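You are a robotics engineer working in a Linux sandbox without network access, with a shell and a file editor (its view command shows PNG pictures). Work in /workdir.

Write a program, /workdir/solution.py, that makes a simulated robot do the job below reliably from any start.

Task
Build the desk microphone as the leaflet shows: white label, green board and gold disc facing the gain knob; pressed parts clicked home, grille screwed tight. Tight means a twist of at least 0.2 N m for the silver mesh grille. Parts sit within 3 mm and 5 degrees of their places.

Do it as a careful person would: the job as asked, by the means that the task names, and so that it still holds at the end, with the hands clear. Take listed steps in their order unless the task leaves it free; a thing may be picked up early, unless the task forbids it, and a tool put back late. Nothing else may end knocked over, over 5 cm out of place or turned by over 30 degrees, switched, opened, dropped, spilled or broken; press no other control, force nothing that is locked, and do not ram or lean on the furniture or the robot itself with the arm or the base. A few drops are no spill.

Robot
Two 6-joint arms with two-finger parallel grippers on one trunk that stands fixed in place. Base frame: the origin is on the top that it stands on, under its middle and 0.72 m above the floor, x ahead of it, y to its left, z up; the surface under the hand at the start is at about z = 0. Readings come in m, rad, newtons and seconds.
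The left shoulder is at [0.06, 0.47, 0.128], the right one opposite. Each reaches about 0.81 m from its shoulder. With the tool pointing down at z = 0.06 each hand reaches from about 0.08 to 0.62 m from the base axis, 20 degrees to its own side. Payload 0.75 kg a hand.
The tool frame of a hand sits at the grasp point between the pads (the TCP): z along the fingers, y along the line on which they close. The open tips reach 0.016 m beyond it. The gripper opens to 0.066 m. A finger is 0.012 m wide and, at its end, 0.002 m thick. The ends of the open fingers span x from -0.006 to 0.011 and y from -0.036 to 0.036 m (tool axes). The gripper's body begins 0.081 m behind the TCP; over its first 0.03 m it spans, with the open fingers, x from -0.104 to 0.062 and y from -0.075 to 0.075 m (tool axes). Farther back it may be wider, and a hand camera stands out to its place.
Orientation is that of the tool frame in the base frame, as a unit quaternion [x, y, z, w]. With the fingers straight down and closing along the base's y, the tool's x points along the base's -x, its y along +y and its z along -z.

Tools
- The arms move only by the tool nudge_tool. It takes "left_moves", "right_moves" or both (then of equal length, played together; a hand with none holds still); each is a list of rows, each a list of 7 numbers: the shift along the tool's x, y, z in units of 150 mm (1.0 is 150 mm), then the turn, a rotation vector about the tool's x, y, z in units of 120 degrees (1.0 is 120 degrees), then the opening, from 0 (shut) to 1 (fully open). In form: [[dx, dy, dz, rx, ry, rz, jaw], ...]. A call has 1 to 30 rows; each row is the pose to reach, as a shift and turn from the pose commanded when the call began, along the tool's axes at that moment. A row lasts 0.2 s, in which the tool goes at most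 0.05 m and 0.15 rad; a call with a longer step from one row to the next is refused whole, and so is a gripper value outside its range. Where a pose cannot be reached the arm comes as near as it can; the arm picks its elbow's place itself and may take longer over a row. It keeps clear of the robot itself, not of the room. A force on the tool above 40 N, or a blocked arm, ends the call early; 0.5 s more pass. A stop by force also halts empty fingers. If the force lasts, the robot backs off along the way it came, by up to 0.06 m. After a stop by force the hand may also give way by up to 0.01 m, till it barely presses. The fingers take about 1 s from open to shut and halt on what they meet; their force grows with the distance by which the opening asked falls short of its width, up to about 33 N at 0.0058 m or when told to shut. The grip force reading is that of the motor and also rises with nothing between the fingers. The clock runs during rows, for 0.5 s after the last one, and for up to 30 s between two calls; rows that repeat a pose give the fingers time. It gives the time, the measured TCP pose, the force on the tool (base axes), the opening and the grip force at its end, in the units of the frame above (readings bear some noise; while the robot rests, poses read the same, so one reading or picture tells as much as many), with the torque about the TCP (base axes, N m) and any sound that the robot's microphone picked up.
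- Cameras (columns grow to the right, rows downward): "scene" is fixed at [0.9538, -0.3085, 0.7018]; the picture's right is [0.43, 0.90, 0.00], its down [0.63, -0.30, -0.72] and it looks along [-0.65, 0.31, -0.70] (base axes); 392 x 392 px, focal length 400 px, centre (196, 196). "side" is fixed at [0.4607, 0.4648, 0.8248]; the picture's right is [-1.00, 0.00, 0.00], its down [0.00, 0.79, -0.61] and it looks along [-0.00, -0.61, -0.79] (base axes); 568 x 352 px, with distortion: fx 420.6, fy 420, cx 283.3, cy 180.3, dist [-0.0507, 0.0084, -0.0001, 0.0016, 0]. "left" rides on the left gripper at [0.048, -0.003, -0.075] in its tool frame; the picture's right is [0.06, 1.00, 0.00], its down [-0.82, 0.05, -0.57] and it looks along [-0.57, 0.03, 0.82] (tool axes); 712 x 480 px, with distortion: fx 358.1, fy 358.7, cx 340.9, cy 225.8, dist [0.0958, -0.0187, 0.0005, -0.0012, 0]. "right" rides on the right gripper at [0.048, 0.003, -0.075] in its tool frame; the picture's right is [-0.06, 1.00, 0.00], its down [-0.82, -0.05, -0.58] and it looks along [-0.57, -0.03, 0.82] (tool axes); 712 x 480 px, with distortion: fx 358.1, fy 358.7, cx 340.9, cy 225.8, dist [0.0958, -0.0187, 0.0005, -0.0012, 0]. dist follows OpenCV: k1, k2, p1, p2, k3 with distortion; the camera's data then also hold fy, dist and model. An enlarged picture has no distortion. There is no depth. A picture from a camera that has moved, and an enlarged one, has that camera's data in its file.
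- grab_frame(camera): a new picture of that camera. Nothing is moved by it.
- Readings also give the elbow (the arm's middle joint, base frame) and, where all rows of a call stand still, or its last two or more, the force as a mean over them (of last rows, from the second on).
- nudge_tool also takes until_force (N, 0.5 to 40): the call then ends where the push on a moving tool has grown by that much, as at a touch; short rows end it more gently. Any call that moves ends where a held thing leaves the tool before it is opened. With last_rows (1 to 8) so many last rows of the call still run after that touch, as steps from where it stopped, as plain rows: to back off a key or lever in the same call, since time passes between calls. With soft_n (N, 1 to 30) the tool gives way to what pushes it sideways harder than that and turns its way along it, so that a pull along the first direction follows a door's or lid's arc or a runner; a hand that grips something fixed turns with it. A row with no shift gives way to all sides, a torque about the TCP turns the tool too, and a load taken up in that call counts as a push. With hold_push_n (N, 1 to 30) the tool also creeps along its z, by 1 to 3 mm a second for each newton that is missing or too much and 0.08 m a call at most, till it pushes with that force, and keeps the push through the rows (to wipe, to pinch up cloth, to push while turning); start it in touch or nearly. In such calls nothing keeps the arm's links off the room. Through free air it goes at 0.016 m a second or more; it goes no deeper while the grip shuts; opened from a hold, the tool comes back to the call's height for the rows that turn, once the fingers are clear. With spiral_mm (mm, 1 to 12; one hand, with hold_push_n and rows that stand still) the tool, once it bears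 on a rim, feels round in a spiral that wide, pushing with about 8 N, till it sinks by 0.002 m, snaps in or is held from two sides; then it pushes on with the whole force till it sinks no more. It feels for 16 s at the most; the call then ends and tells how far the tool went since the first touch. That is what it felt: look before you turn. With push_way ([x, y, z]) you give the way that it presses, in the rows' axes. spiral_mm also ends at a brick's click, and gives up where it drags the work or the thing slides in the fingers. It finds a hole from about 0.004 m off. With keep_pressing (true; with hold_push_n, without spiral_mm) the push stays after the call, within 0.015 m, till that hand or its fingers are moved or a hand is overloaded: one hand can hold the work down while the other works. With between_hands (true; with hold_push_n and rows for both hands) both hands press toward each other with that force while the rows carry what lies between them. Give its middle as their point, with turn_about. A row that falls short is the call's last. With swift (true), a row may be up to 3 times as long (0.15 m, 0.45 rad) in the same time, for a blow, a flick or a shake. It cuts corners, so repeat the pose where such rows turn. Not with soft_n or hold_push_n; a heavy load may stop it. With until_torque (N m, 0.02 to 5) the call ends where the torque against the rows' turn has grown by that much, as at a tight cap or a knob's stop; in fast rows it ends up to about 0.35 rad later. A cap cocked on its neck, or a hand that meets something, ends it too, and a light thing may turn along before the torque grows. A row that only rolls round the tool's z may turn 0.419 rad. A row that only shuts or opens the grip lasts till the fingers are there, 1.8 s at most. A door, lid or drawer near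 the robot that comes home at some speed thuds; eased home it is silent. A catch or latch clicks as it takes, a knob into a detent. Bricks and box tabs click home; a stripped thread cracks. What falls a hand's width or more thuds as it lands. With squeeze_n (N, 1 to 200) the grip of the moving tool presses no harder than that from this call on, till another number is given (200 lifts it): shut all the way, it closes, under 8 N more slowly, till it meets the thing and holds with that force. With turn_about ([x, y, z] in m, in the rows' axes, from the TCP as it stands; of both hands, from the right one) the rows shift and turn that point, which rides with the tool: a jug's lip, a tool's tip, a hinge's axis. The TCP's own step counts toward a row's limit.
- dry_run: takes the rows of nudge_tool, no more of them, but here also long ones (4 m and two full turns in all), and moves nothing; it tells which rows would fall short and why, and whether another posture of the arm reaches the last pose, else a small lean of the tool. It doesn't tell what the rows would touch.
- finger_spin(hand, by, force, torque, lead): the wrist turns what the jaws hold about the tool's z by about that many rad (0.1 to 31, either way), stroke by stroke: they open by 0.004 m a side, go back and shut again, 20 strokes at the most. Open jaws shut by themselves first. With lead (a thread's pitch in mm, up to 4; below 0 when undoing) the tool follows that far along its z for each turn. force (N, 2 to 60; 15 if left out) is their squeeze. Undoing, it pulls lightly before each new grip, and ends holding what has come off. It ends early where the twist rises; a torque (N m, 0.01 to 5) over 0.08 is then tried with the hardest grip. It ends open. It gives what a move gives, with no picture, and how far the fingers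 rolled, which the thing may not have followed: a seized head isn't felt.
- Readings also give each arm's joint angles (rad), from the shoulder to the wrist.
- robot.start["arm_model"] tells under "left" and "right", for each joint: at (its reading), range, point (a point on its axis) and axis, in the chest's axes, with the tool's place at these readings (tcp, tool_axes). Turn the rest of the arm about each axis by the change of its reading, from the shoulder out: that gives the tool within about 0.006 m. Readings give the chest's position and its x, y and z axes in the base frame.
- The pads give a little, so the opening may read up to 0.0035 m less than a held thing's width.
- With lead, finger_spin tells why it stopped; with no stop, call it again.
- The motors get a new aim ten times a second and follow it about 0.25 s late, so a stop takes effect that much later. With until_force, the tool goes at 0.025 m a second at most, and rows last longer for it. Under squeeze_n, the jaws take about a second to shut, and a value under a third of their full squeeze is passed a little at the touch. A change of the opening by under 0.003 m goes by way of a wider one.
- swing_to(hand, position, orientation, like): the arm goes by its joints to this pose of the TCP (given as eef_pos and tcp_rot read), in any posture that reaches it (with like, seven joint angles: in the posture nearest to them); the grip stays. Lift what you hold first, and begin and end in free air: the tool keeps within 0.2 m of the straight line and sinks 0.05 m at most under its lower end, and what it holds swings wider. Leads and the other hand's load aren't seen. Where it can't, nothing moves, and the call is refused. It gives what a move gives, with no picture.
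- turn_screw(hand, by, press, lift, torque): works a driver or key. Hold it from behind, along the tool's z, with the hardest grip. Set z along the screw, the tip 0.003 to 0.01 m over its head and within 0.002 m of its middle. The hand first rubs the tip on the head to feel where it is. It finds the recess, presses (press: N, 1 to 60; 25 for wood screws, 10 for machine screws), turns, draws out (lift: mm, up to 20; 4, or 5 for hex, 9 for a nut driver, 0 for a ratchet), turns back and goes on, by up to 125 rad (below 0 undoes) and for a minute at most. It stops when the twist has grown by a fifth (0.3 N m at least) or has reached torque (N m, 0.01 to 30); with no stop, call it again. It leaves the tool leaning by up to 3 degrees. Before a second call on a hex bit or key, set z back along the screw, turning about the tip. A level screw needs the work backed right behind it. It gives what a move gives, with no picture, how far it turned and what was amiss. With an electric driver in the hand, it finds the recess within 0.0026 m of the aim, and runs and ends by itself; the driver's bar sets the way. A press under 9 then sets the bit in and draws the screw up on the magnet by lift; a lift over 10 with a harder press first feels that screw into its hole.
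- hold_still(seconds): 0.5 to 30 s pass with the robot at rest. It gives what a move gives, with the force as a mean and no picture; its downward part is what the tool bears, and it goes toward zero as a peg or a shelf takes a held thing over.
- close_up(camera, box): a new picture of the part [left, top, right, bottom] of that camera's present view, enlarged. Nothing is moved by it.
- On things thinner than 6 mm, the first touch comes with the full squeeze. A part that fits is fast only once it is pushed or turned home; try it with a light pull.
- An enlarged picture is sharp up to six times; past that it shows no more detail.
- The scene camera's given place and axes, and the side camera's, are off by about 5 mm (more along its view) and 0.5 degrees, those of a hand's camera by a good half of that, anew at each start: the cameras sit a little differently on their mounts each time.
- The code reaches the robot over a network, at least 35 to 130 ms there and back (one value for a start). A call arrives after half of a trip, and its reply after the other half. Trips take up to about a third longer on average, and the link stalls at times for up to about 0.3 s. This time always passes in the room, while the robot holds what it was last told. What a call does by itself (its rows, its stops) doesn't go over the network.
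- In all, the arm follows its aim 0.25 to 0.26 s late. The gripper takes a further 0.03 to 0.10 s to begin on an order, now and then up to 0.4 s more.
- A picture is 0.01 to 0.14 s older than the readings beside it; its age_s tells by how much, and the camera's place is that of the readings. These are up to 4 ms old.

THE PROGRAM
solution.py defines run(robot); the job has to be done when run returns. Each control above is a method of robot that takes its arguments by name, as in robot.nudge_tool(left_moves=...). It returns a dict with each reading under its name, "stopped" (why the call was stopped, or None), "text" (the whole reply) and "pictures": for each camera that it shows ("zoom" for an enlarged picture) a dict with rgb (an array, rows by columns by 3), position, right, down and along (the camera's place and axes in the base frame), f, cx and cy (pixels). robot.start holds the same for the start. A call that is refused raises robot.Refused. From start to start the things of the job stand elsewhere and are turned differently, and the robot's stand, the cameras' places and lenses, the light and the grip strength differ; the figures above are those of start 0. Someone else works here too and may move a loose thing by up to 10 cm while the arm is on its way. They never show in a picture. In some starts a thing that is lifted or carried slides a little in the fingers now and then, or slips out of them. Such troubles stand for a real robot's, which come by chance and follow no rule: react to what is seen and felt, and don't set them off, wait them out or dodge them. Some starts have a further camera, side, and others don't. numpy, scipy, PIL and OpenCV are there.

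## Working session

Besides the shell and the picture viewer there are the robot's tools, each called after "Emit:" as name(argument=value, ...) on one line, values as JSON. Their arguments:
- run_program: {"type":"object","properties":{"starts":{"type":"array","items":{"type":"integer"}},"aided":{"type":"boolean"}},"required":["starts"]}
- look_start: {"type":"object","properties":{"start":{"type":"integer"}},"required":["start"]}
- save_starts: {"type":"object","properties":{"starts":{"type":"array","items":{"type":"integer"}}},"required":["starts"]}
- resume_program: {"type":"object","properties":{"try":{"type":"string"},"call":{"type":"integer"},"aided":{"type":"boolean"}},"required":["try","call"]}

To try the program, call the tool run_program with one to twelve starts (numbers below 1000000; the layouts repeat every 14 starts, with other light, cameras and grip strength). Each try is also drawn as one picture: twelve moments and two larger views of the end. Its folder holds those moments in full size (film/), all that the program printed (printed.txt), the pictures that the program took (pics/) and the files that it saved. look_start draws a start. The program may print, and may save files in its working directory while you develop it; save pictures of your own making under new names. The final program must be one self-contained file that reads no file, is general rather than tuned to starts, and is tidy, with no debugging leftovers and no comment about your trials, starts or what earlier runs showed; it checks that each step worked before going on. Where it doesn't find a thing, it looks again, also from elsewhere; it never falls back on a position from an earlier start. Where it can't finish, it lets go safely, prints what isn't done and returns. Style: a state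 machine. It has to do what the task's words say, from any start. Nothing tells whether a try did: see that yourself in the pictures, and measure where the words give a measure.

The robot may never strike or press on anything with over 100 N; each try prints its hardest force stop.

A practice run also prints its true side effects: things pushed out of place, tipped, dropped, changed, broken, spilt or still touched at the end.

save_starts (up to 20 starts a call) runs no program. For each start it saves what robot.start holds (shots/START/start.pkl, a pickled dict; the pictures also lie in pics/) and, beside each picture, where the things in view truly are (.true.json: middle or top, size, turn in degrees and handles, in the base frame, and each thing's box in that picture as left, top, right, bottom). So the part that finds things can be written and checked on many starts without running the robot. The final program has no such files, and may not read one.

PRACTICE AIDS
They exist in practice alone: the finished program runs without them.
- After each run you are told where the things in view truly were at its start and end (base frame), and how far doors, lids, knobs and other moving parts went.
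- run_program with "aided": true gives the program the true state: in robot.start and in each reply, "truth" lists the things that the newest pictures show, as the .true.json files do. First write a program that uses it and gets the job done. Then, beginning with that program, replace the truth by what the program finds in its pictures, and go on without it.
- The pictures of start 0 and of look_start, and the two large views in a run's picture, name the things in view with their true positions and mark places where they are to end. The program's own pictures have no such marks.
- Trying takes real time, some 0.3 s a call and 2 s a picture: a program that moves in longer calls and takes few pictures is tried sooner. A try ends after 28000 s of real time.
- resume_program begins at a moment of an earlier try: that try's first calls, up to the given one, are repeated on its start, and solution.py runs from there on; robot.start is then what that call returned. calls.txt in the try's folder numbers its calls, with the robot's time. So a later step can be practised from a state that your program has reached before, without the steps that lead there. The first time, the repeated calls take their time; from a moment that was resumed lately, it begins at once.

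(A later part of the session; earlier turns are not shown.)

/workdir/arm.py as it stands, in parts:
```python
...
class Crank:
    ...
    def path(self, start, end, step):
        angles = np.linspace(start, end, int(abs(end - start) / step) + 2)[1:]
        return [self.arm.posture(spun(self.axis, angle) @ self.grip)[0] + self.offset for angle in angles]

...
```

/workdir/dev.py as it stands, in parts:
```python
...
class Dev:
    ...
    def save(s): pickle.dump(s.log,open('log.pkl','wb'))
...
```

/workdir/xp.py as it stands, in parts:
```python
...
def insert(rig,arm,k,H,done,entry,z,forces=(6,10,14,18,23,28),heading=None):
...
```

View /workdir/runs/047_start120/film.png

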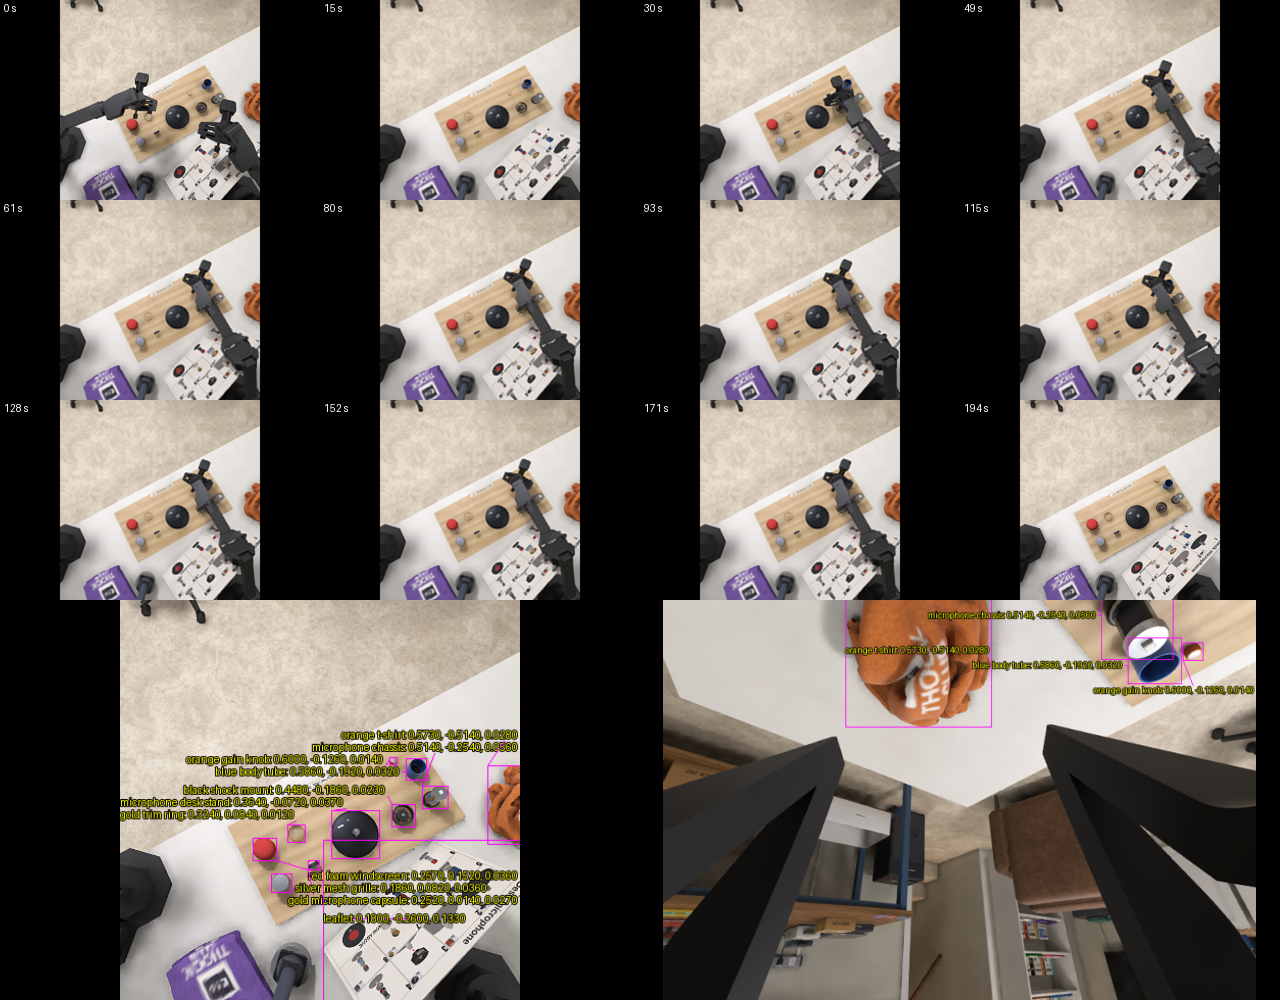

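```bash
cd /workdir && ls runs/047_start122/pics/*.png | wc -l; ls runs/047_start122/pics/*.png | sed -n 25,60p | xargs -n1 basename | tr '\n' ' '; grep -c close_up runs/047_start122/calls.txt; grep close_up runs/047_start122/calls.txt | awk '{print NR+3":"$1}' | tr '\n' ' '; cat runs/047_start122/pics/040_zoom.json | head -c 600; cat mont.py; grep -B12 -A12 "stopped on its way" runs/048_start120/log.txt | cut -c1-330
```

```text
97
025_zoom.png 026_zoom.png 027_zoom.png 030_zoom.png 031_zoom.png 032_zoom.png 036_zoom.png 038_zoom.png 041_zoom.png 044_zoom.png 048_zoom.png 052_zoom.png 053_zoom.png 055_zoom.png 061_zoom.png 063_zoom.png 069_zoom.png 072_zoom.png 074_zoom.png 077_zoom.png 081_zoom.png 083_zoom.png 085_zoom.png 088_zoom.png 090_zoom.png 092_zoom.png 095_zoom.png 097_zoom.png 099_zoom.png 106_zoom.png 107_zoom.png 109_zoom.png 111_zoom.png 116_zoom.png 118_zoom.png 121_zoom.png 93
4:3 5:4 6:5 7:6 8:7 9:8 10:9 11:10 12:11 13:12 14:13 15:14 16:15 17:16 18:17 19:18 20:19 21:20 22:21 23:22 24:23 25:24 26:25 27:27 28:28 29:29 30:32 31:34 32:36 33:39 34:42 35:45 36:46 37:48 38:53 39:55 40:60 41:62 42:64 43:67 44:70 45:72 46:74 47:76 48:78 49:80 50:82 51:84 52:86 53:91 54:92 55:94 56:96 57:100 58:102 59:104 60:106 61:108 62:110 63:112 64:117 65:118 66:120 67:122 68:130 69:132 70:134 71:136 72:138 73:140 74:142 75:147 76:148 77:150 78:152 79:156 80:158 81:160 82:162 83:164 84:166 85:168 86:173 87:174 88:176 89:178 90:183 91:185 92:187 93:189 94:191 95:193 96:195 import sys, glob
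from PIL import Image, ImageDraw
def mont(fs, cols, out='pics/m.png', scale=1.0, label=True):
    ims=[Image.open(f).convert('RGB') for f in fs]
    w=int(max(i.width for i in ims)*scale); h=int(max(i.height for i in ims)*scale)
    W=Image.new('RGB',(w*cols,h*((len(ims)+cols-1)//cols)))
    for i,im in enumerate(ims):
        im=im.resize((int(im.width*scale),int(im.height*scale)),Image.LANCZOS)
        if label: ImageDraw.Draw(im).text((3,3),fs[i].split('/')[-1],fill=(255,0,255))
        W.paste(im,(w*(i%cols),h*(i//cols)))
    W.save(out)
if __name__=='__main__':
    mont(sys.argv[3:], int(sys.argv[1]), scale=float(sys.argv[2]))
101 t105 STATE choose ['chassis'] right [0.364, -0.073, 0.037] 134.0
101 t105 STATE approach ['chassis'] right
    103 discover s0.63 n714 d 1.3 1.0 2.0 0.5 -0.2 -0.4
103 t109 STATE grasp ['chassis'] right
    105 follow_up s0.62 n711 d -0.1 -0.1 -0.1 -0.0 0.0 0.1
    107 follow_up s0.64 n678 d 0.1 -0.3 -0.1 0.0 -0.0 0.1
    114 follow_up s0.64 n737 d -0.1 -0.2 0.0 -0.0 0.0 0.1
    117 fit_held s0.64 n710 d -0.1 0.2 -0.1 -0.4 -0.4 0.1
    117 fit_held s0.64 n710 d -0.1 0.2 -0.1 -0.4 -0.4 0.2
117 t124 STATE choose ['chassis'] right [0.364, -0.073, 0.037] 134.0
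117 t124 STATE carry ['chassis'] right
      SAID 118 stopped in row 8 (right hand): the held thing left the tool; the commanded pose is now the measured one
  SETBACK the right arm was stopped on its way
118 t126 STATE recover ['chassis'] right
121 t132 STATE choose ['chassis'] right [0.364, -0.073, 0.037] 134.0
121 t132 STATE search ['chassis'] right
  SETBACK 'enough'
Traceback (most recent call last):
  File "/workdir/devrun.py", line 83, in run
    try: job.run(getattr(job,state))
         ~~~~~~~^^^^^^^^^^^^^^^^^^^^
  File "/workdir/job.py", line 31, in run
    state = state()
  File "/workdir/devrun.py", line 70, in g
    try: return f(s)cat: runs/047_start122/pics/040_zoom.json: No such file or directory
```

```bash
cd /workdir && cd runs/047_start122/pics && python3 - <<'E'
import glob,sys
sys.path.insert(0,'/workdir')
from PIL import Image,ImageDraw
fs=[f for f in sorted(glob.glob('*_zoom.png')) if 52<=int(f[:3])<=107]
W=Image.new('RGB',(356*4,240*((len(fs)+3)//4)))
for i,f in enumerate(fs):
    im=Image.open(f).convert('RGB').rotate(180).resize((356,240),Image.LANCZOS); ImageDraw.Draw(im).text((3,3),f,fill=(255,0,255)); W.paste(im,(356*(i%4),240*(i//4)))
W.save('/workdir/pics/m.png')
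E
cat 061_zoom.json | head -c 700
```

```text
{"position": [0.3587, -0.0871, 0.1116], "right": [-0.8989, -0.4322, 0.0723], "down": [-0.1796, 0.5139, 0.8388], "along": [-0.3997, 0.741, -0.5396], "f": 604.6, "cx": 411.6, "cy": 368.2, "age_s": 0.026}
```

View /workdir/pics/m.png

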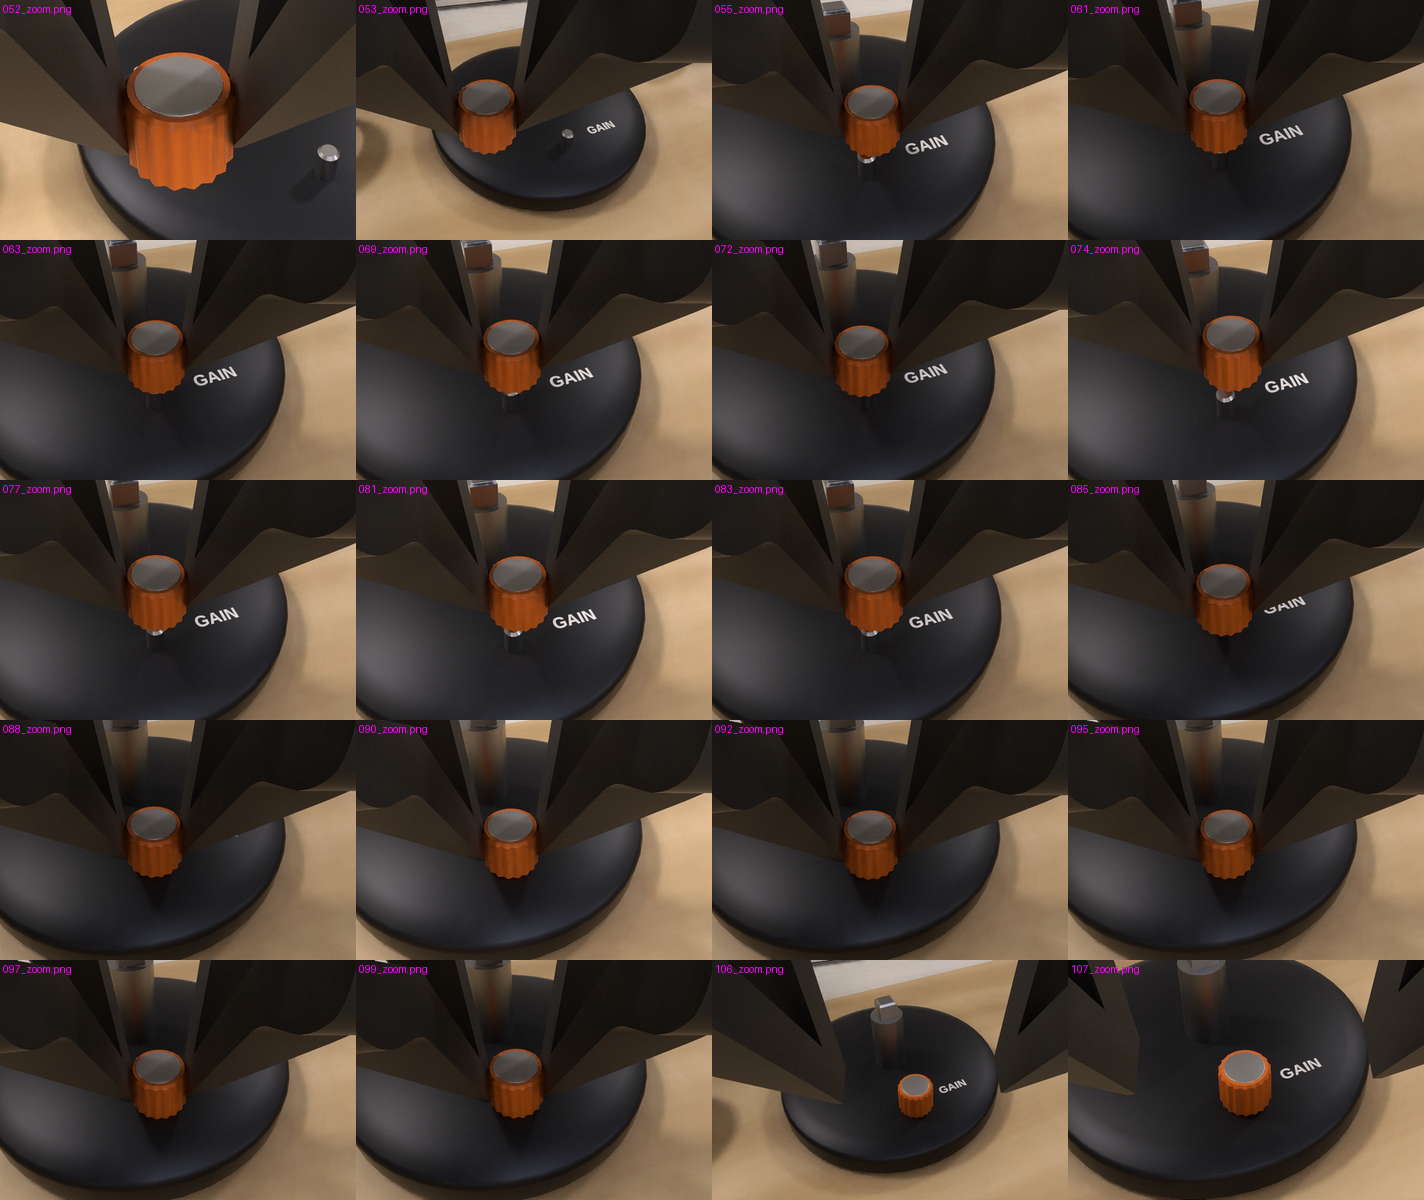

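```bash
cd /workdir && cat > solution.py <<'E'
def run(robot):
    print(repr([l for l in robot.start['text'].split('\n') if not l.startswith(('left','chest'))]))
E
sed -n 60,130p runs/047_start112/calls.txt | tr '\n' ';'
```

```text
60 60.4 s nudge_tool;61 62.0 s nudge_tool;62 64.1 s nudge_tool;63 66.9 s nudge_tool;64 67.0 s close_up;65 67.2 s close_up;66 71.1 s nudge_tool;67 71.2 s close_up;68 73.4 s nudge_tool;69 73.5 s close_up;70 75.9 s nudge_tool;71 75.9 s close_up;72 77.9 s nudge_tool;73 77.9 s close_up;74 79.9 s nudge_tool;75 81.7 s nudge_tool;76 81.8 s close_up;77 85.2 s nudge_tool;78 86.4 s nudge_tool;79 88.3 s nudge_tool;80 90.5 s nudge_tool;81 94.0 s nudge_tool;82 94.0 s close_up;83 94.1 s close_up;84 94.2 s close_up;85 94.3 s close_up;86 94.4 s close_up;87 94.5 s close_up;88 94.6 s close_up;89 94.7 s close_up;90 94.8 s close_up;91 94.9 s close_up;92 95.0 s close_up;93 95.1 s close_up;94 95.2 s close_up;95 96.9 s close_up;96 99.1 s close_up;97 101.3 s close_up;98 103.7 s close_up;99 106.0 s close_up;100 112.3 s nudge_tool;101 112.4 s close_up;102 120.2 s nudge_tool;103 120.2 s close_up;104 129.5 s nudge_tool;105 130.5 s nudge_tool;106 130.5 s close_up;107 138.4 s nudge_tool;108 138.4 s close_up;109 140.8 s nudge_tool;110 140.8 s close_up;111 143.0 s nudge_tool;112 143.0 s close_up;113 144.3 s nudge_tool;114 145.2 s nudge_tool;115 146.6 s nudge_tool;116 146.7 s close_up;117 148.5 s nudge_tool;118 150.5 s nudge_tool;119 150.6 s close_up;120 155.8 s nudge_tool;121 155.9 s close_up;122 156.5 s close_up;123 159.6 s nudge_tool;124 159.7 s close_up;125 161.3 s nudge_tool;126 161.3 s close_up;127 163.7 s nudge_tool;128 163.7 s close_up;129 165.5 s nudge_tool;130 165.5 s close_up;
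```

Emit:
resume_program(try="047_start122", call=73)

```text
start 122: the program ran to its end; ended at 80 s after 0 calls; force stops 0; side effects: dm gain is still touched; picture: runs/049_start122/film.png
truly, at the start (base frame, m): microphone desk stand middle [0.295, 0.008, 0.037], turned 44.0 degrees; blue body tube middle [0.183, -0.214, 0.032], turned 44.0 degrees; gold trim ring middle [0.451, 0.048, 0.012], turned 44.0 degrees; red foam windscreen middle [0.519, 0.114, 0.036], turned 44.0 degrees; orange gain knob middle [0.258, -0.14, 0.014], turned 44.0 degrees; black shock mount middle [0.181, -0.076, 0.023], turned 44.0 degrees; microphone chassis middle [0.113, -0.142, 0.056], turned 44.0 degrees; gold microphone capsule middle [0.382, 0.12, 0.027], turned 44.0 degrees; silver mesh grille middle [0.45, 0.186, 0.036], turned 44.0 degrees; leaflet middle [0.165, 0.26, 0.133], turned 36.0 degrees; microphone kit board middle [0.323, -0.021, 0.004], turned 44.0 degrees; folded purple t-shirt middle [0.502, 0.461, 0.031], turned 46.0 degrees; folded purple t-shirt middle [0.503, 0.453, 0.01], turned 44.0 degrees
truly, at the end (base frame, m): microphone desk stand middle [0.295, 0.008, 0.037], turned 44.0 degrees; blue body tube middle [0.183, -0.214, 0.032], turned 44.0 degrees; gold trim ring middle [0.451, 0.048, 0.012], turned 44.0 degrees; red foam windscreen middle [0.519, 0.114, 0.036], turned 44.0 degrees; orange gain knob middle [0.323, -0.02, 0.038], turned -59.0 degrees; black shock mount middle [0.181, -0.076, 0.023], turned 44.0 degrees; microphone chassis middle [0.113, -0.142, 0.056], turned 44.0 degrees; gold microphone capsule middle [0.382, 0.12, 0.027], turned 44.0 degrees; silver mesh grille middle [0.45, 0.186, 0.036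], turned 44.0 degrees; microphone kit board middle [0.323, -0.021, 0.004], turned 44.0 degrees; leaflet middle [0.165, 0.26, 0.133], turned 36.0 degrees; folded purple t-shirt middle [0.502, 0.461, 0.031], turned 46.0 degrees; teal t-shirt middle [0.341, 0.633, 0.028], its own corners (two of the hem, then the upper outer ends) [[0.296, 0.744, 0.002], [0.303, 0.589, 0.001], [0.302, 0.618, 0.017], [0.371, 0.717, 0.001]], the middle of its top edge [0.374, 0.568, 0.006], 21% lying open; folded purple t-shirt middle [0.503, 0.453, 0.01], turned 44.0 degrees
['time_s: 80.2', 'right_eef_pos: [0.3257, -0.0249, 0.0545]', 'right_tcp_rot: [0.847, -0.497, -0.174, -0.074]', 'right_ft_force: [-4.2, -5.7, 5.6]', 'right_moment: [-0.06, -0.13, -0.03]', 'right_grip_width: 0.0171', 'right_grasp_force: 32.7', 'right_joint angles: [0.894, 0.581, 0.0, 1.353, 0.407, 1.141, -1.346]', 'right_elbow: [0.194, -0.3029, 0.3459]', "right joints allow a turn about the tool's z of: [4.363, -1.571]"]
```

Emit:
resume_program(try="047_start122", call=75)

```text
start 122: the program ran to its end; ended at 82 s after 0 calls; force stops 0; side effects: dm gain is still touched; picture: runs/050_start122/film.png
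truly, at the start (base frame, m): microphone desk stand middle [0.295, 0.008, 0.037], turned 44.0 degrees; blue body tube middle [0.183, -0.214, 0.032], turned 44.0 degrees; gold trim ring middle [0.451, 0.048, 0.012], turned 44.0 degrees; red foam windscreen middle [0.519, 0.114, 0.036], turned 44.0 degrees; orange gain knob middle [0.258, -0.14, 0.014], turned 44.0 degrees; black shock mount middle [0.181, -0.076, 0.023], turned 44.0 degrees; microphone chassis middle [0.113, -0.142, 0.056], turned 44.0 degrees; gold microphone capsule middle [0.382, 0.12, 0.027], turned 44.0 degrees; silver mesh grille middle [0.45, 0.186, 0.036], turned 44.0 degrees; leaflet middle [0.165, 0.26, 0.133], turned 36.0 degrees; microphone kit board middle [0.323, -0.021, 0.004], turned 44.0 degrees; folded purple t-shirt middle [0.502, 0.461, 0.031], turned 46.0 degrees; folded purple t-shirt middle [0.503, 0.453, 0.01], turned 44.0 degrees
truly, at the end (base frame, m): microphone desk stand middle [0.295, 0.008, 0.037], turned 44.0 degrees; blue body tube middle [0.183, -0.214, 0.032], turned 44.0 degrees; gold trim ring middle [0.451, 0.048, 0.012], turned 44.0 degrees; red foam windscreen middle [0.519, 0.114, 0.036], turned 44.0 degrees; orange gain knob middle [0.323, -0.021, 0.033], turned -58.0 degrees; black shock mount middle [0.181, -0.076, 0.023], turned 44.0 degrees; microphone chassis middle [0.113, -0.142, 0.056], turned 44.0 degrees; gold microphone capsule middle [0.382, 0.12, 0.027], turned 44.0 degrees; silver mesh grille middle [0.45, 0.186, 0.036], turned 44.0 degrees; microphone kit board middle [0.323, -0.021, 0.004], turned 44.0 degrees; leaflet middle [0.165, 0.26, 0.133], turned 36.0 degrees; folded purple t-shirt middle [0.502, 0.461, 0.031], turned 46.0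 degrees; teal t-shirt middle [0.341, 0.633, 0.028], its own corners (two of the hem, then the upper outer ends) [[0.296, 0.744, 0.002], [0.303, 0.589, 0.001], [0.302, 0.618, 0.017], [0.371, 0.717, 0.001]], the middle of its top edge [0.374, 0.568, 0.006], 21% lying open; folded purple t-shirt middle [0.503, 0.453, 0.01], turned 44.0 degrees
['time_s: 82.3', 'right_eef_pos: [0.3256, -0.026, 0.0502]', 'right_tcp_rot: [0.848, -0.496, -0.171, -0.07]', 'right_ft_force: [2.7, 4.1, -0.4]', 'right_moment: [-0.03, 0.14, 0.03]', 'right_grip_width: 0.0171', 'right_grasp_force: 32.7', 'right_joint angles: [0.895, 0.588, 0.0, 1.353, 0.398, 1.141, -1.346]', 'right_elbow: [0.195, -0.3019, 0.3449]', "right joints allow a turn about the tool's z of: [4.363, -1.571]"]
```

Emit:
resume_program(try="047_start122", call=77)

```text
start 122: the program ran to its end; ended at 84 s after 0 calls; force stops 0; side effects: dm gain is still touched; picture: runs/051_start122/film.png
truly, at the start (base frame, m): microphone desk stand middle [0.295, 0.008, 0.037], turned 44.0 degrees; blue body tube middle [0.183, -0.214, 0.032], turned 44.0 degrees; gold trim ring middle [0.451, 0.048, 0.012], turned 44.0 degrees; red foam windscreen middle [0.519, 0.114, 0.036], turned 44.0 degrees; orange gain knob middle [0.258, -0.14, 0.014], turned 44.0 degrees; black shock mount middle [0.181, -0.076, 0.023], turned 44.0 degrees; microphone chassis middle [0.113, -0.142, 0.056], turned 44.0 degrees; gold microphone capsule middle [0.382, 0.12, 0.027], turned 44.0 degrees; silver mesh grille middle [0.45, 0.186, 0.036], turned 44.0 degrees; leaflet middle [0.165, 0.26, 0.133], turned 36.0 degrees; microphone kit board middle [0.323, -0.021, 0.004], turned 44.0 degrees; folded purple t-shirt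 middle [0.502, 0.461, 0.031], turned 46.0 degrees; folded purple t-shirt middle [0.503, 0.453, 0.01], turned 44.0 degrees
truly, at the end (base frame, m): microphone desk stand middle [0.295, 0.008, 0.037], turned 44.0 degrees; blue body tube middle [0.183, -0.214, 0.032], turned 44.0 degrees; gold trim ring middle [0.451, 0.048, 0.012], turned 44.0 degrees; red foam windscreen middle [0.519, 0.114, 0.036], turned 44.0 degrees; orange gain knob middle [0.323, -0.021, 0.032], turned -58.0 degrees; black shock mount middle [0.181, -0.076, 0.023], turned 44.0 degrees; microphone chassis middle [0.113, -0.142, 0.056], turned 44.0 degrees; gold microphone capsule middle [0.382, 0.12, 0.027], turned 44.0 degrees; silver mesh grille middle [0.45, 0.186, 0.036], turned 44.0 degrees; microphone kit board middle [0.323, -0.021, 0.004], turned 44.0 degrees; leaflet middle [0.165, 0.26, 0.133], turned 36.0 degrees; folded purple t-shirt middle [0.502, 0.461, 0.031], turned 46.0 degrees; teal t-shirt middle [0.341, 0.633, 0.028], its own corners (two of the hem, then the upper outer ends) [[0.296, 0.744, 0.002], [0.303, 0.589, 0.001], [0.302, 0.618, 0.017], [0.371, 0.717, 0.001]], the middle of its top edge [0.374, 0.568, 0.006], 21% lying open; folded purple t-shirt middle [0.503, 0.453, 0.01], turned 44.0 degrees
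['time_s: 84.4', 'right_eef_pos: [0.3254, -0.0261, 0.0492]', 'right_tcp_rot: [0.85, -0.493, -0.17, -0.07]', 'right_ft_force: [-5.1, -4.9, 2.4]', 'right_moment: [0.16, -0.22, -0.08]', 'right_grip_width: 0.0171', 'right_grasp_force: 32.7', 'right_joint angles: [0.895, 0.588, 0.0, 1.354, 0.396, 1.14, -1.353]', 'right_elbow: [0.195, -0.3009, 0.3439]', "right joints allow a turn about the tool's z of: [4.363, -1.571]"]
```

```bash
cd /workdir && cd runs/047_start112/pics && python3 - <<'E'
import glob,sys
from PIL import Image,ImageDraw
fs=sorted(glob.glob('*_zoom.png'))
calls=[int(l.split()[0]) for l in open('../calls.txt') if 'close_up' in l]
print(len(fs),len(calls))
sel=[(f,c) for f,c in zip(fs,calls) if 64<=c<=76 or 95<=c<=132]
W=Image.new('RGB',(285*5,192*((len(sel)+4)//5)))
for i,(f,c) in enumerate(sel):
    im=Image.open(f).convert('RGB'); im=(im.rotate(180) if im.width>im.height*1.4 and not 82<=c<=99 else im); im.thumbnail((285,192),Image.LANCZOS); ImageDraw.Draw(im).text((3,3),'%s c%d'%(f[:3],c),fill=(255,0,255)); W.paste(im,(285*(i%5),192*(i//5)))
W.save('/workdir/pics/m.png')
E
```

```text
118 118
```

View /workdir/pics/m.png

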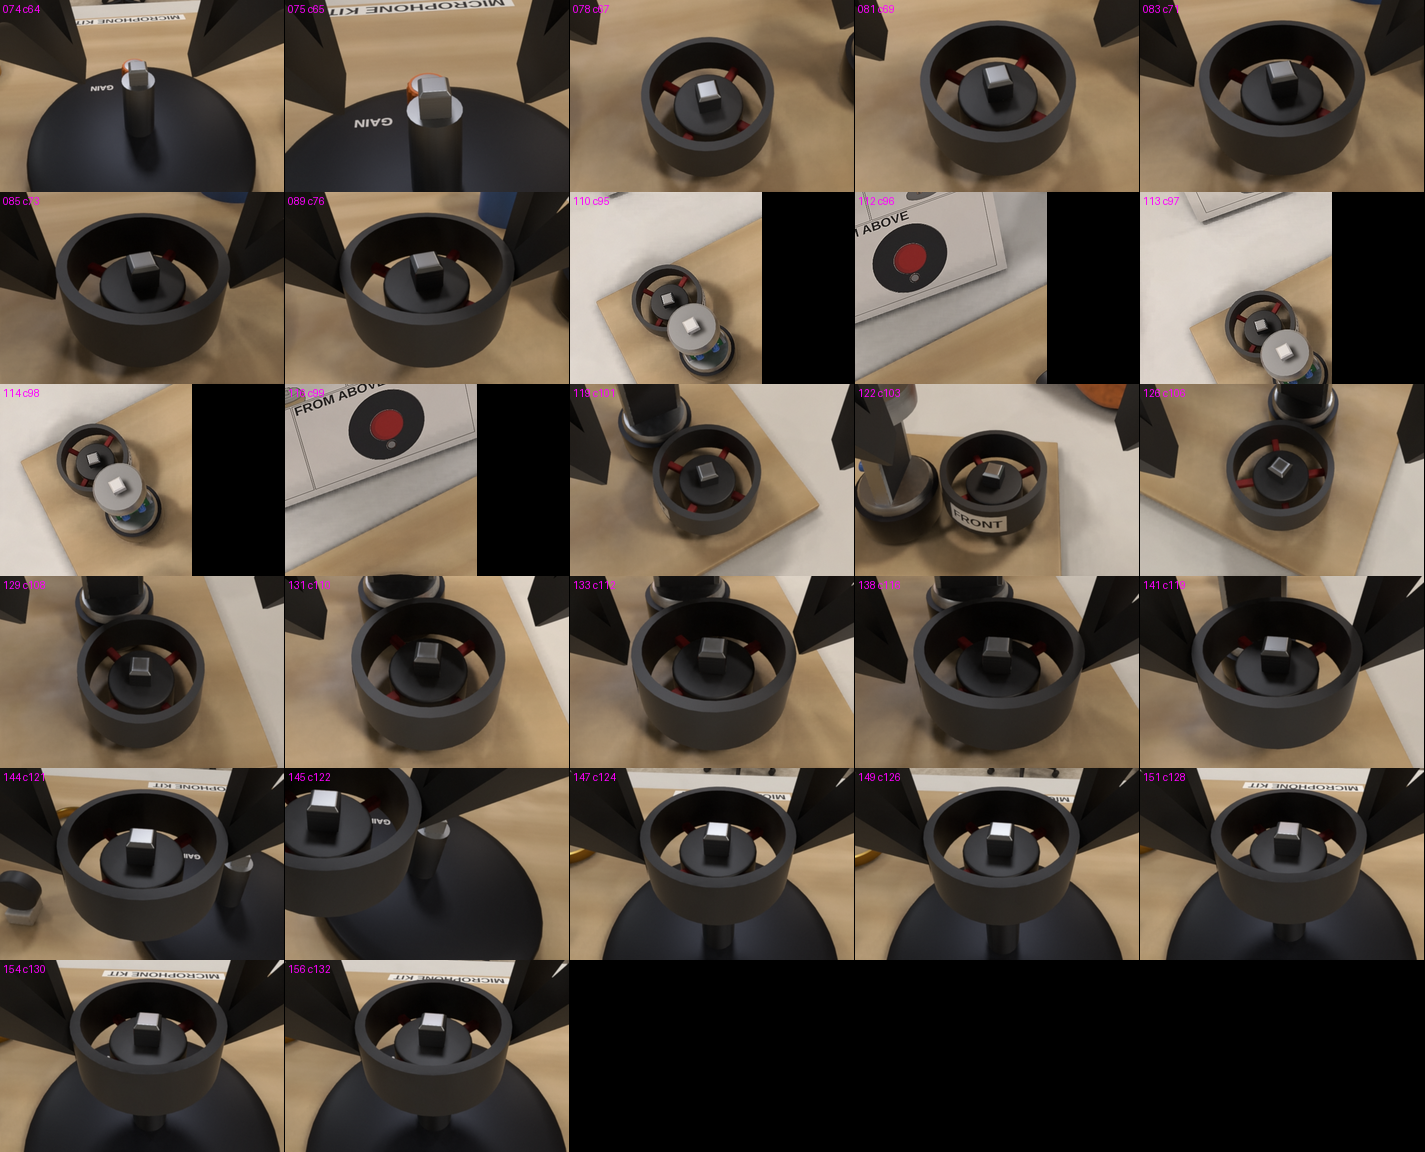

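```bash
cd /workdir && cat > solution.py <<'E'
import numpy as np
from scipy.spatial.transform import Rotation
def run(robot):
    r=robot.start; R=Rotation.from_quat(r['right_tcp_rot']).as_matrix()
    def show(r): print(r['right_eef_pos'],r['right_ft_force'],[l for l in r['text'].split('\n') if not l.startswith(('left','chest','right','time'))],[t['centre'][2] for t in r.get('truth',[]) if 'knob' in t['name'] or 'stand' in t['name']])
    show(r)
    for i in range(9):
        d=R.T@[0,0,.005]/.15
        show(robot.nudge_tool(right_moves=[[*(d*k/3),0,0,0,0] for k in (1,2,3)]))
E
```

```text
(no output)
```

Emit:
resume_program(try="047_start122", call=85, aided=true)

```text
start 122: the program ran to its end; ended at 104 s after 9 calls; force stops 0; side effects: dm gain is still touched; picture: runs/052_start122/film.png
truly, at the start (base frame, m): microphone desk stand middle [0.295, 0.008, 0.037], turned 44.0 degrees; blue body tube middle [0.183, -0.214, 0.032], turned 44.0 degrees; gold trim ring middle [0.451, 0.048, 0.012], turned 44.0 degrees; red foam windscreen middle [0.519, 0.114, 0.036], turned 44.0 degrees; orange gain knob middle [0.258, -0.14, 0.014], turned 44.0 degrees; black shock mount middle [0.181, -0.076, 0.023], turned 44.0 degrees; microphone chassis middle [0.113, -0.142, 0.056], turned 44.0 degrees; gold microphone capsule middle [0.382, 0.12, 0.027], turned 44.0 degrees; silver mesh grille middle [0.45, 0.186, 0.036], turned 44.0 degrees; leaflet middle [0.165, 0.26, 0.133], turned 36.0 degrees; microphone kit board middle [0.323, -0.021, 0.004], turned 44.0 degrees; folded purple t-shirt middle [0.502, 0.461, 0.031], turned 46.0 degrees; folded purple t-shirt middle [0.503, 0.453, 0.01], turned 44.0 degrees
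truly, at the end (base frame, m): microphone desk stand middle [0.292, 0.0, 0.037], turned 39.0 degrees; blue body tube middle [0.182, -0.214, 0.032], turned 44.0 degrees; gold trim ring middle [0.451, 0.048, 0.012], turned 44.0 degrees; red foam windscreen middle [0.519, 0.114, 0.036], turned 44.0 degrees; orange gain knob middle [0.317, -0.031, 0.037], turned -60.0 degrees; black shock mount middle [0.181, -0.076, 0.023], turned 44.0 degrees; microphone chassis middle [0.113, -0.142, 0.056], turned 44.0 degrees; gold microphone capsule middle [0.381, 0.119, 0.027], turned 44.0 degrees; silver mesh grille middle [0.449, 0.186, 0.036], turned 44.0 degrees; microphone kit board middle [0.323, -0.021, 0.004], turned 44.0 degrees; leaflet middle [0.165, 0.26, 0.133], turned 36.0 degrees; folded purple t-shirt middle [0.502, 0.461, 0.031], turned 46.0 degrees; teal t-shirt middle [0.341, 0.633, 0.028], its own corners (two of the hem, then the upper outer ends) [[0.296, 0.744, 0.002], [0.303, 0.589, 0.001], [0.302, 0.618, 0.017], [0.371, 0.717, 0.001]], the middle of its top edge [0.374, 0.568, 0.006], 21% lying open; folded purple t-shirt middle [0.503, 0.453, 0.01], turned 44.0 degrees
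[0.3254, -0.0259, 0.0476] [-3.4, -2.8, 20.9] [] [0.037, 0.032]
[0.3253, -0.0259, 0.0474] [-0.6, 0.3, 18.6] [] [0.037, 0.032]
[0.3252, -0.026, 0.0475] [0.3, 2.5, 13.0] [] [0.037, 0.032]
[0.3252, -0.0261, 0.0475] [1.0, 4.8, 7.5] [] [0.037, 0.032]
[0.3247, -0.0272, 0.0475] [1.4, 5.3, 3.3] [] [0.037, 0.032]
[0.3232, -0.0293, 0.0474] [-0.1, 2.6, -0.5] [] [0.037, 0.032]
[0.3218, -0.0315, 0.0476] [-1.0, 0.7, -3.0] [] [0.037, 0.032]
[0.32, -0.0337, 0.0477] [-3.9, -3.3, -4.7] [] [0.037, 0.032]
[0.3196, -0.0348, 0.0497] [-1.7, -0.1, -4.3] ['heard: pop'] [0.037, 0.033]
[0.3195, -0.0347, 0.0532] [-2.3, -2.9, -4.3] [] [0.037, 0.037]
```

```bash
cd /workdir && cat search.py
```

```text
from parts import *


# ---------------------------------------------------------------- finding things

# Mean and spread of brightness, redness and blueness, as logarithms of ratios to the board's wood.
COLOURS = {
    "wood": ((-0.08, 0, 0), (0.22, 0.04, 0.07)), "black": ((-1.1, -0.11, 0.22), (0.33, 0.08, 0.14)),
    "silver": ((-0.1, -0.12, 0.22), (0.35, 0.06, 0.08)), "orange": ((-0.3, 0.35, -0.25), (0.3, 0.12, 0.22)),
    "green": ((-0.9, -0.55, 0), (0.35, 0.2, 0.25)), "blue": ((-0.6, -0.45, 0.68), (0.4, 0.2, 0.17)),
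    "gold": ((-0.45, 0.14, -0.48), (0.35, 0.08, 0.22)), "red": ((-0.6, 0.85, 0.18), (0.35, 0.15, 0.14))}
HUES = {name: i for i, name in enumerate([*COLOURS, "mesh"])}
HUES["white"] = HUES["silver"]
BOARD_HALF = np.array([0.3, 0.15])
BOARD = placed([box("wood", (-300, 300), (-150, 150), (-7, 0))], np.eye(4))


def grid(xs, ys):
    return np.stack(np.meshgrid(xs, ys), -1).reshape(-1, 2)


def on_board(board, margin, spacing):
    """Evenly spaced points in the board's plane, up to `margin` beyond its edges."""
    flat = grid(*(np.arange(-half, half + 1e-6, spacing) for half in BOARD_HALF + margin))
    return carry(board, np.c_[flat, np.zeros(len(flat))])


def find_board(picture):
    """The board is the rectangle of its size that is warmer in colour than what lies around it."""
    cell, xs, ys = 0.01, np.arange(-0.2, 1.0, 0.01), np.arange(-0.7, 0.7, 0.01)
    places = np.c_[grid(xs, ys), np.full(len(xs) * len(ys), BOARD_TOP)]
    pixels = picture.project(places).reshape(len(ys), len(xs), 2)
    rgb = sample(picture.smooth, pixels) + 8
    warmth = np.log(rgb[..., 0] / rgb[..., 2])
    valid = (picture.holds(pixels) & (rgb[..., 1] > 75) & (warmth < 0.9) & (warmth > -0.2)).astype(np.float32)
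    offsets, best = grid(*[np.arange(-37, 38) * cell] * 2), (-np.inf, None)
    for yaw in np.arange(0, np.pi, 3 * DEG):
        beyond = (abs(offsets @ turn(UP * yaw)[:2, :2]) - BOARD_HALF).max(1).reshape(75, 75)
        means = []
        for zone, least in ((beyond < 0, 0.6), ((beyond > 0) & (beyond < 0.035), 0.3)):
            total, share = (cv2.filter2D(image, -1, zone / zone.sum(), borderType=cv2.BORDER_CONSTANT) for image in (warmth * valid, valid))
            means.append(total / np.maximum(share, least) if least > 0.5 else (total + 0.01) / (share + 0.02))
        contrast = (means[0] - means[1]).ravel()
        best = max(best, (contrast.max(), upright(places[contrast.argmax()], yaw)), key=lambda pair: pair[0])
    fit = locate(picture, BOARD, best[1], doubt([8 * MM, 8 * MM, 0.1 * MM], [1e-3, 1e-3, 2 * DEG]))
    return upright([*fit.T[:2, 3], BOARD_TOP], yaw_of(fit.T)) if best[0] > 0.1 and fit.support > 0.2 else None


def wood_colour(picture, board):
    """The board's colour in this picture, or None if too little of it shows."""
    points = on_board(board, -0.03, 0.01)
    pixels = picture.project(points)
    shown = picture.holds(pixels) & (cast(picture.screen, picture.eye, points - picture.eye)[0] > 1)
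    if shown.sum() < 100:
        return None
    rgb = sample(picture.smooth, pixels[None, shown])[0] + 8
    warmth = np.log(rgb[:, 0] / rgb[:, 2])
    plain = (warmth > 0.2) & (warmth < 0.9) & (rgb[:, 1] > 75)
    return np.median(rgb[plain], axis=0) if plain.sum() > 60 else None


def hue_maps(picture, wood):
    """For each of HUES, how likely each pixel is to show it."""
    logs = np.log((picture.smooth + 8) / np.float32(wood))
    features = np.stack([logs.mean(2), logs[..., 0] - logs[..., 1], logs[..., 2] - logs[..., 1]], -1)
    odds = np.array([(1 + (((features - np.float32(mean)) / np.float32(spread)) ** 2).sum(2) / 6) ** -4.5 for mean, spread in COLOURS.values()])
    maps = odds / (odds.sum(0) + 0.002)
    return np.r_[maps, [maps[HUES["silver"]] + maps[HUES["black"]]]]


def silhouette(picture, body, T, size=48, span=1.3):
    """A square of pixels around the body, how far their rays go to meet it, and the number of the solid met (-1 for none)."""
    body = shifted(body, T)
    shown = picture.project(corners(body))
    middle, half = (shown.min(0) + shown.max(0)) / 2, span / 2 * np.ptp(shown, axis=0).max()
    pixels = middle + grid(*[np.linspace(-half, half, size)] * 2)
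    depth, solid = cast(body, picture.eye, picture.rays(pixels))
    return pixels, depth, np.where(np.isfinite(depth), solid, -1)


class Pattern:
    """Coloured points on a body's visible side, and points just around it that should differ from their neighbours."""

    def __init__(self, picture, body, T, count=80):
        pixels, depth, solid = silhouette(picture, body, T)
        inside = solid >= 0
        away, nearest = distance_transform_edt(~inside.reshape(48, 48), return_indices=True)
        nearest = (nearest[0] * 48 + nearest[1]).ravel()
        around = (away.ravel() > 1.5) & (away.ravel() < 4.5)
        hues = np.array([HUES[s.colour] for s, _ in body])[solid[nearest]]
        share = np.bincount(hues[inside], minlength=len(HUES))[hues] + 1.0
        rng = np.random.default_rng(0)
        chosen = np.concatenate([rng.choice(len(pixels), count, p=odds / odds.sum()) for odds in (inside / np.sqrt(share) + 1e-12, around + 1e-12)])
        self.offsets = picture.eye + picture.rays(pixels[chosen]) * np.minimum(depth[nearest][chosen, None], 9) - T[:3, 3]
        self.hues, inside = hues[chosen], inside[chosen]
        self.zones = np.array([inside & (self.hues == hue) for hue in np.unique(self.hues[inside])] + [~inside], np.float32).T

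    def match(self, picture, maps, places):
        """How well the picture's colours agree, from 0 to 1, with the body at each of the places."""
        pixels = picture.project(places[:, None] + self.offsets)
        shown = picture.holds(pixels, 0)
        u, v = np.where(shown[..., None], pixels.round(), 0).astype(int).transpose(2, 0, 1)
        likeness = (maps[self.hues, v, u] * shown) @ self.zones / np.maximum(shown @ self.zones, 1)
        inner = np.exp(np.log(likeness[:, :-1] + 0.01) @ self.zones[:, :-1].sum(0) / max(self.zones[:, :-1].sum(), 1))
        return inner * (1 - likeness[:, -1]) * np.clip(shown.mean(1) * 2 - 0.6, 0, 1)


def likely_places(picture, maps, body, rests, places, count=3):
    """For each of the poses in which the body may rest, the best matching of the places, as (match, pose) pairs."""
    pixels = picture.project(places + UP * corners(shifted(body, rests[-1]))[:, 2].mean())
    places, pixels = places[picture.holds(pixels, 0)], pixels[picture.holds(pixels, 0)].astype(int)
    if len(places):
        size = int(np.ptp(picture.project(corners(body) + places.mean(0)), axis=0).max()) + 1
        colours = maps[list({HUES[solid.colour] for solid, _ in body} - {HUES["silver"]})].sum(0)
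        places = places[cv2.blur(colours, (size, size))[pixels[:, 1], pixels[:, 0]] > 0.04]
    blocks, found = np.floor(places[:, :2] / 0.12), []
    for rest in rests if len(places) else ():
        scores = np.zeros(len(places))
        for block in np.unique(blocks, axis=0):
            here = (blocks == block).all(1)
            scores[here] = Pattern(picture, body, pose(places[here].mean(0)) @ rest).match(picture, maps, places[here] + rest[:3, 3])
        for _ in range(count):
            best = scores.argmax()
            found.append((scores[best], pose(places[best]) @ rest))
            scores[np.linalg.norm(places - places[best], axis=1) < 0.02] = 0
    return [guess for guess in found if guess[0] > 0.06]


def colour_match(picture, maps, body, T):
    return Pattern(picture, body, T, 200).match(picture, maps, T[None, :3, 3])[0]


def blank(picture, maps, body):
    """Wipes from the colour maps what the body covers."""
    mask = np.zeros(maps.shape[1:], np.uint8)
    for piece in body:
        outline = np.clip(picture.project(corners([piece])), -3000, 3000).round().astype(np.int32)
        cv2.fillConvexPoly(mask, cv2.convexHull(outline), 1)
    maps[:, mask > 0] = 0


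def front_evidence(picture, maps, body, T):
    """Whether the body's front mark shows where it should (above 0), or is missing there (below 0)."""
    pixels, depth, _ = silhouette(picture, body[-1:], T, 30, 2.2)
    seen = (cast(shifted(body[:-1], T) + picture.screen, picture.eye, picture.rays(pixels))[0] > depth) & picture.holds(pixels)
    if not seen.any():
        return 0.0
    likeness = sample(maps[HUES[body[-1][0].colour]], pixels[None])[0]
    inner, outer = likeness[seen].mean(), likeness[np.isinf(depth)].mean()
    return min(seen.mean() * 20, 1) * (inner * max(1 - 3 * outer, 0) - 0.15)


def facings(picture, maps, body, T):
    """The body's poses when turned from T in steps of 15 degrees, and how well the picture bears out each."""
    cov, poses, scores = doubt(0.5 * MM, [0.3 * DEG, 0.3 * DEG, 4 * DEG]), [], []
    for step in range(24):
        turned = T @ upright((0, 0, 0), step * 15 * DEG)
        fit = refine([picture], body, turned, turned, cov, cov, 1)
        evidence = front_evidence(picture, maps, body, fit.T)
        poses.append(fit.T)
        scores.append(fit.support + max(2 * evidence, 0.3 * evidence))
    return poses, np.array(scores)
```

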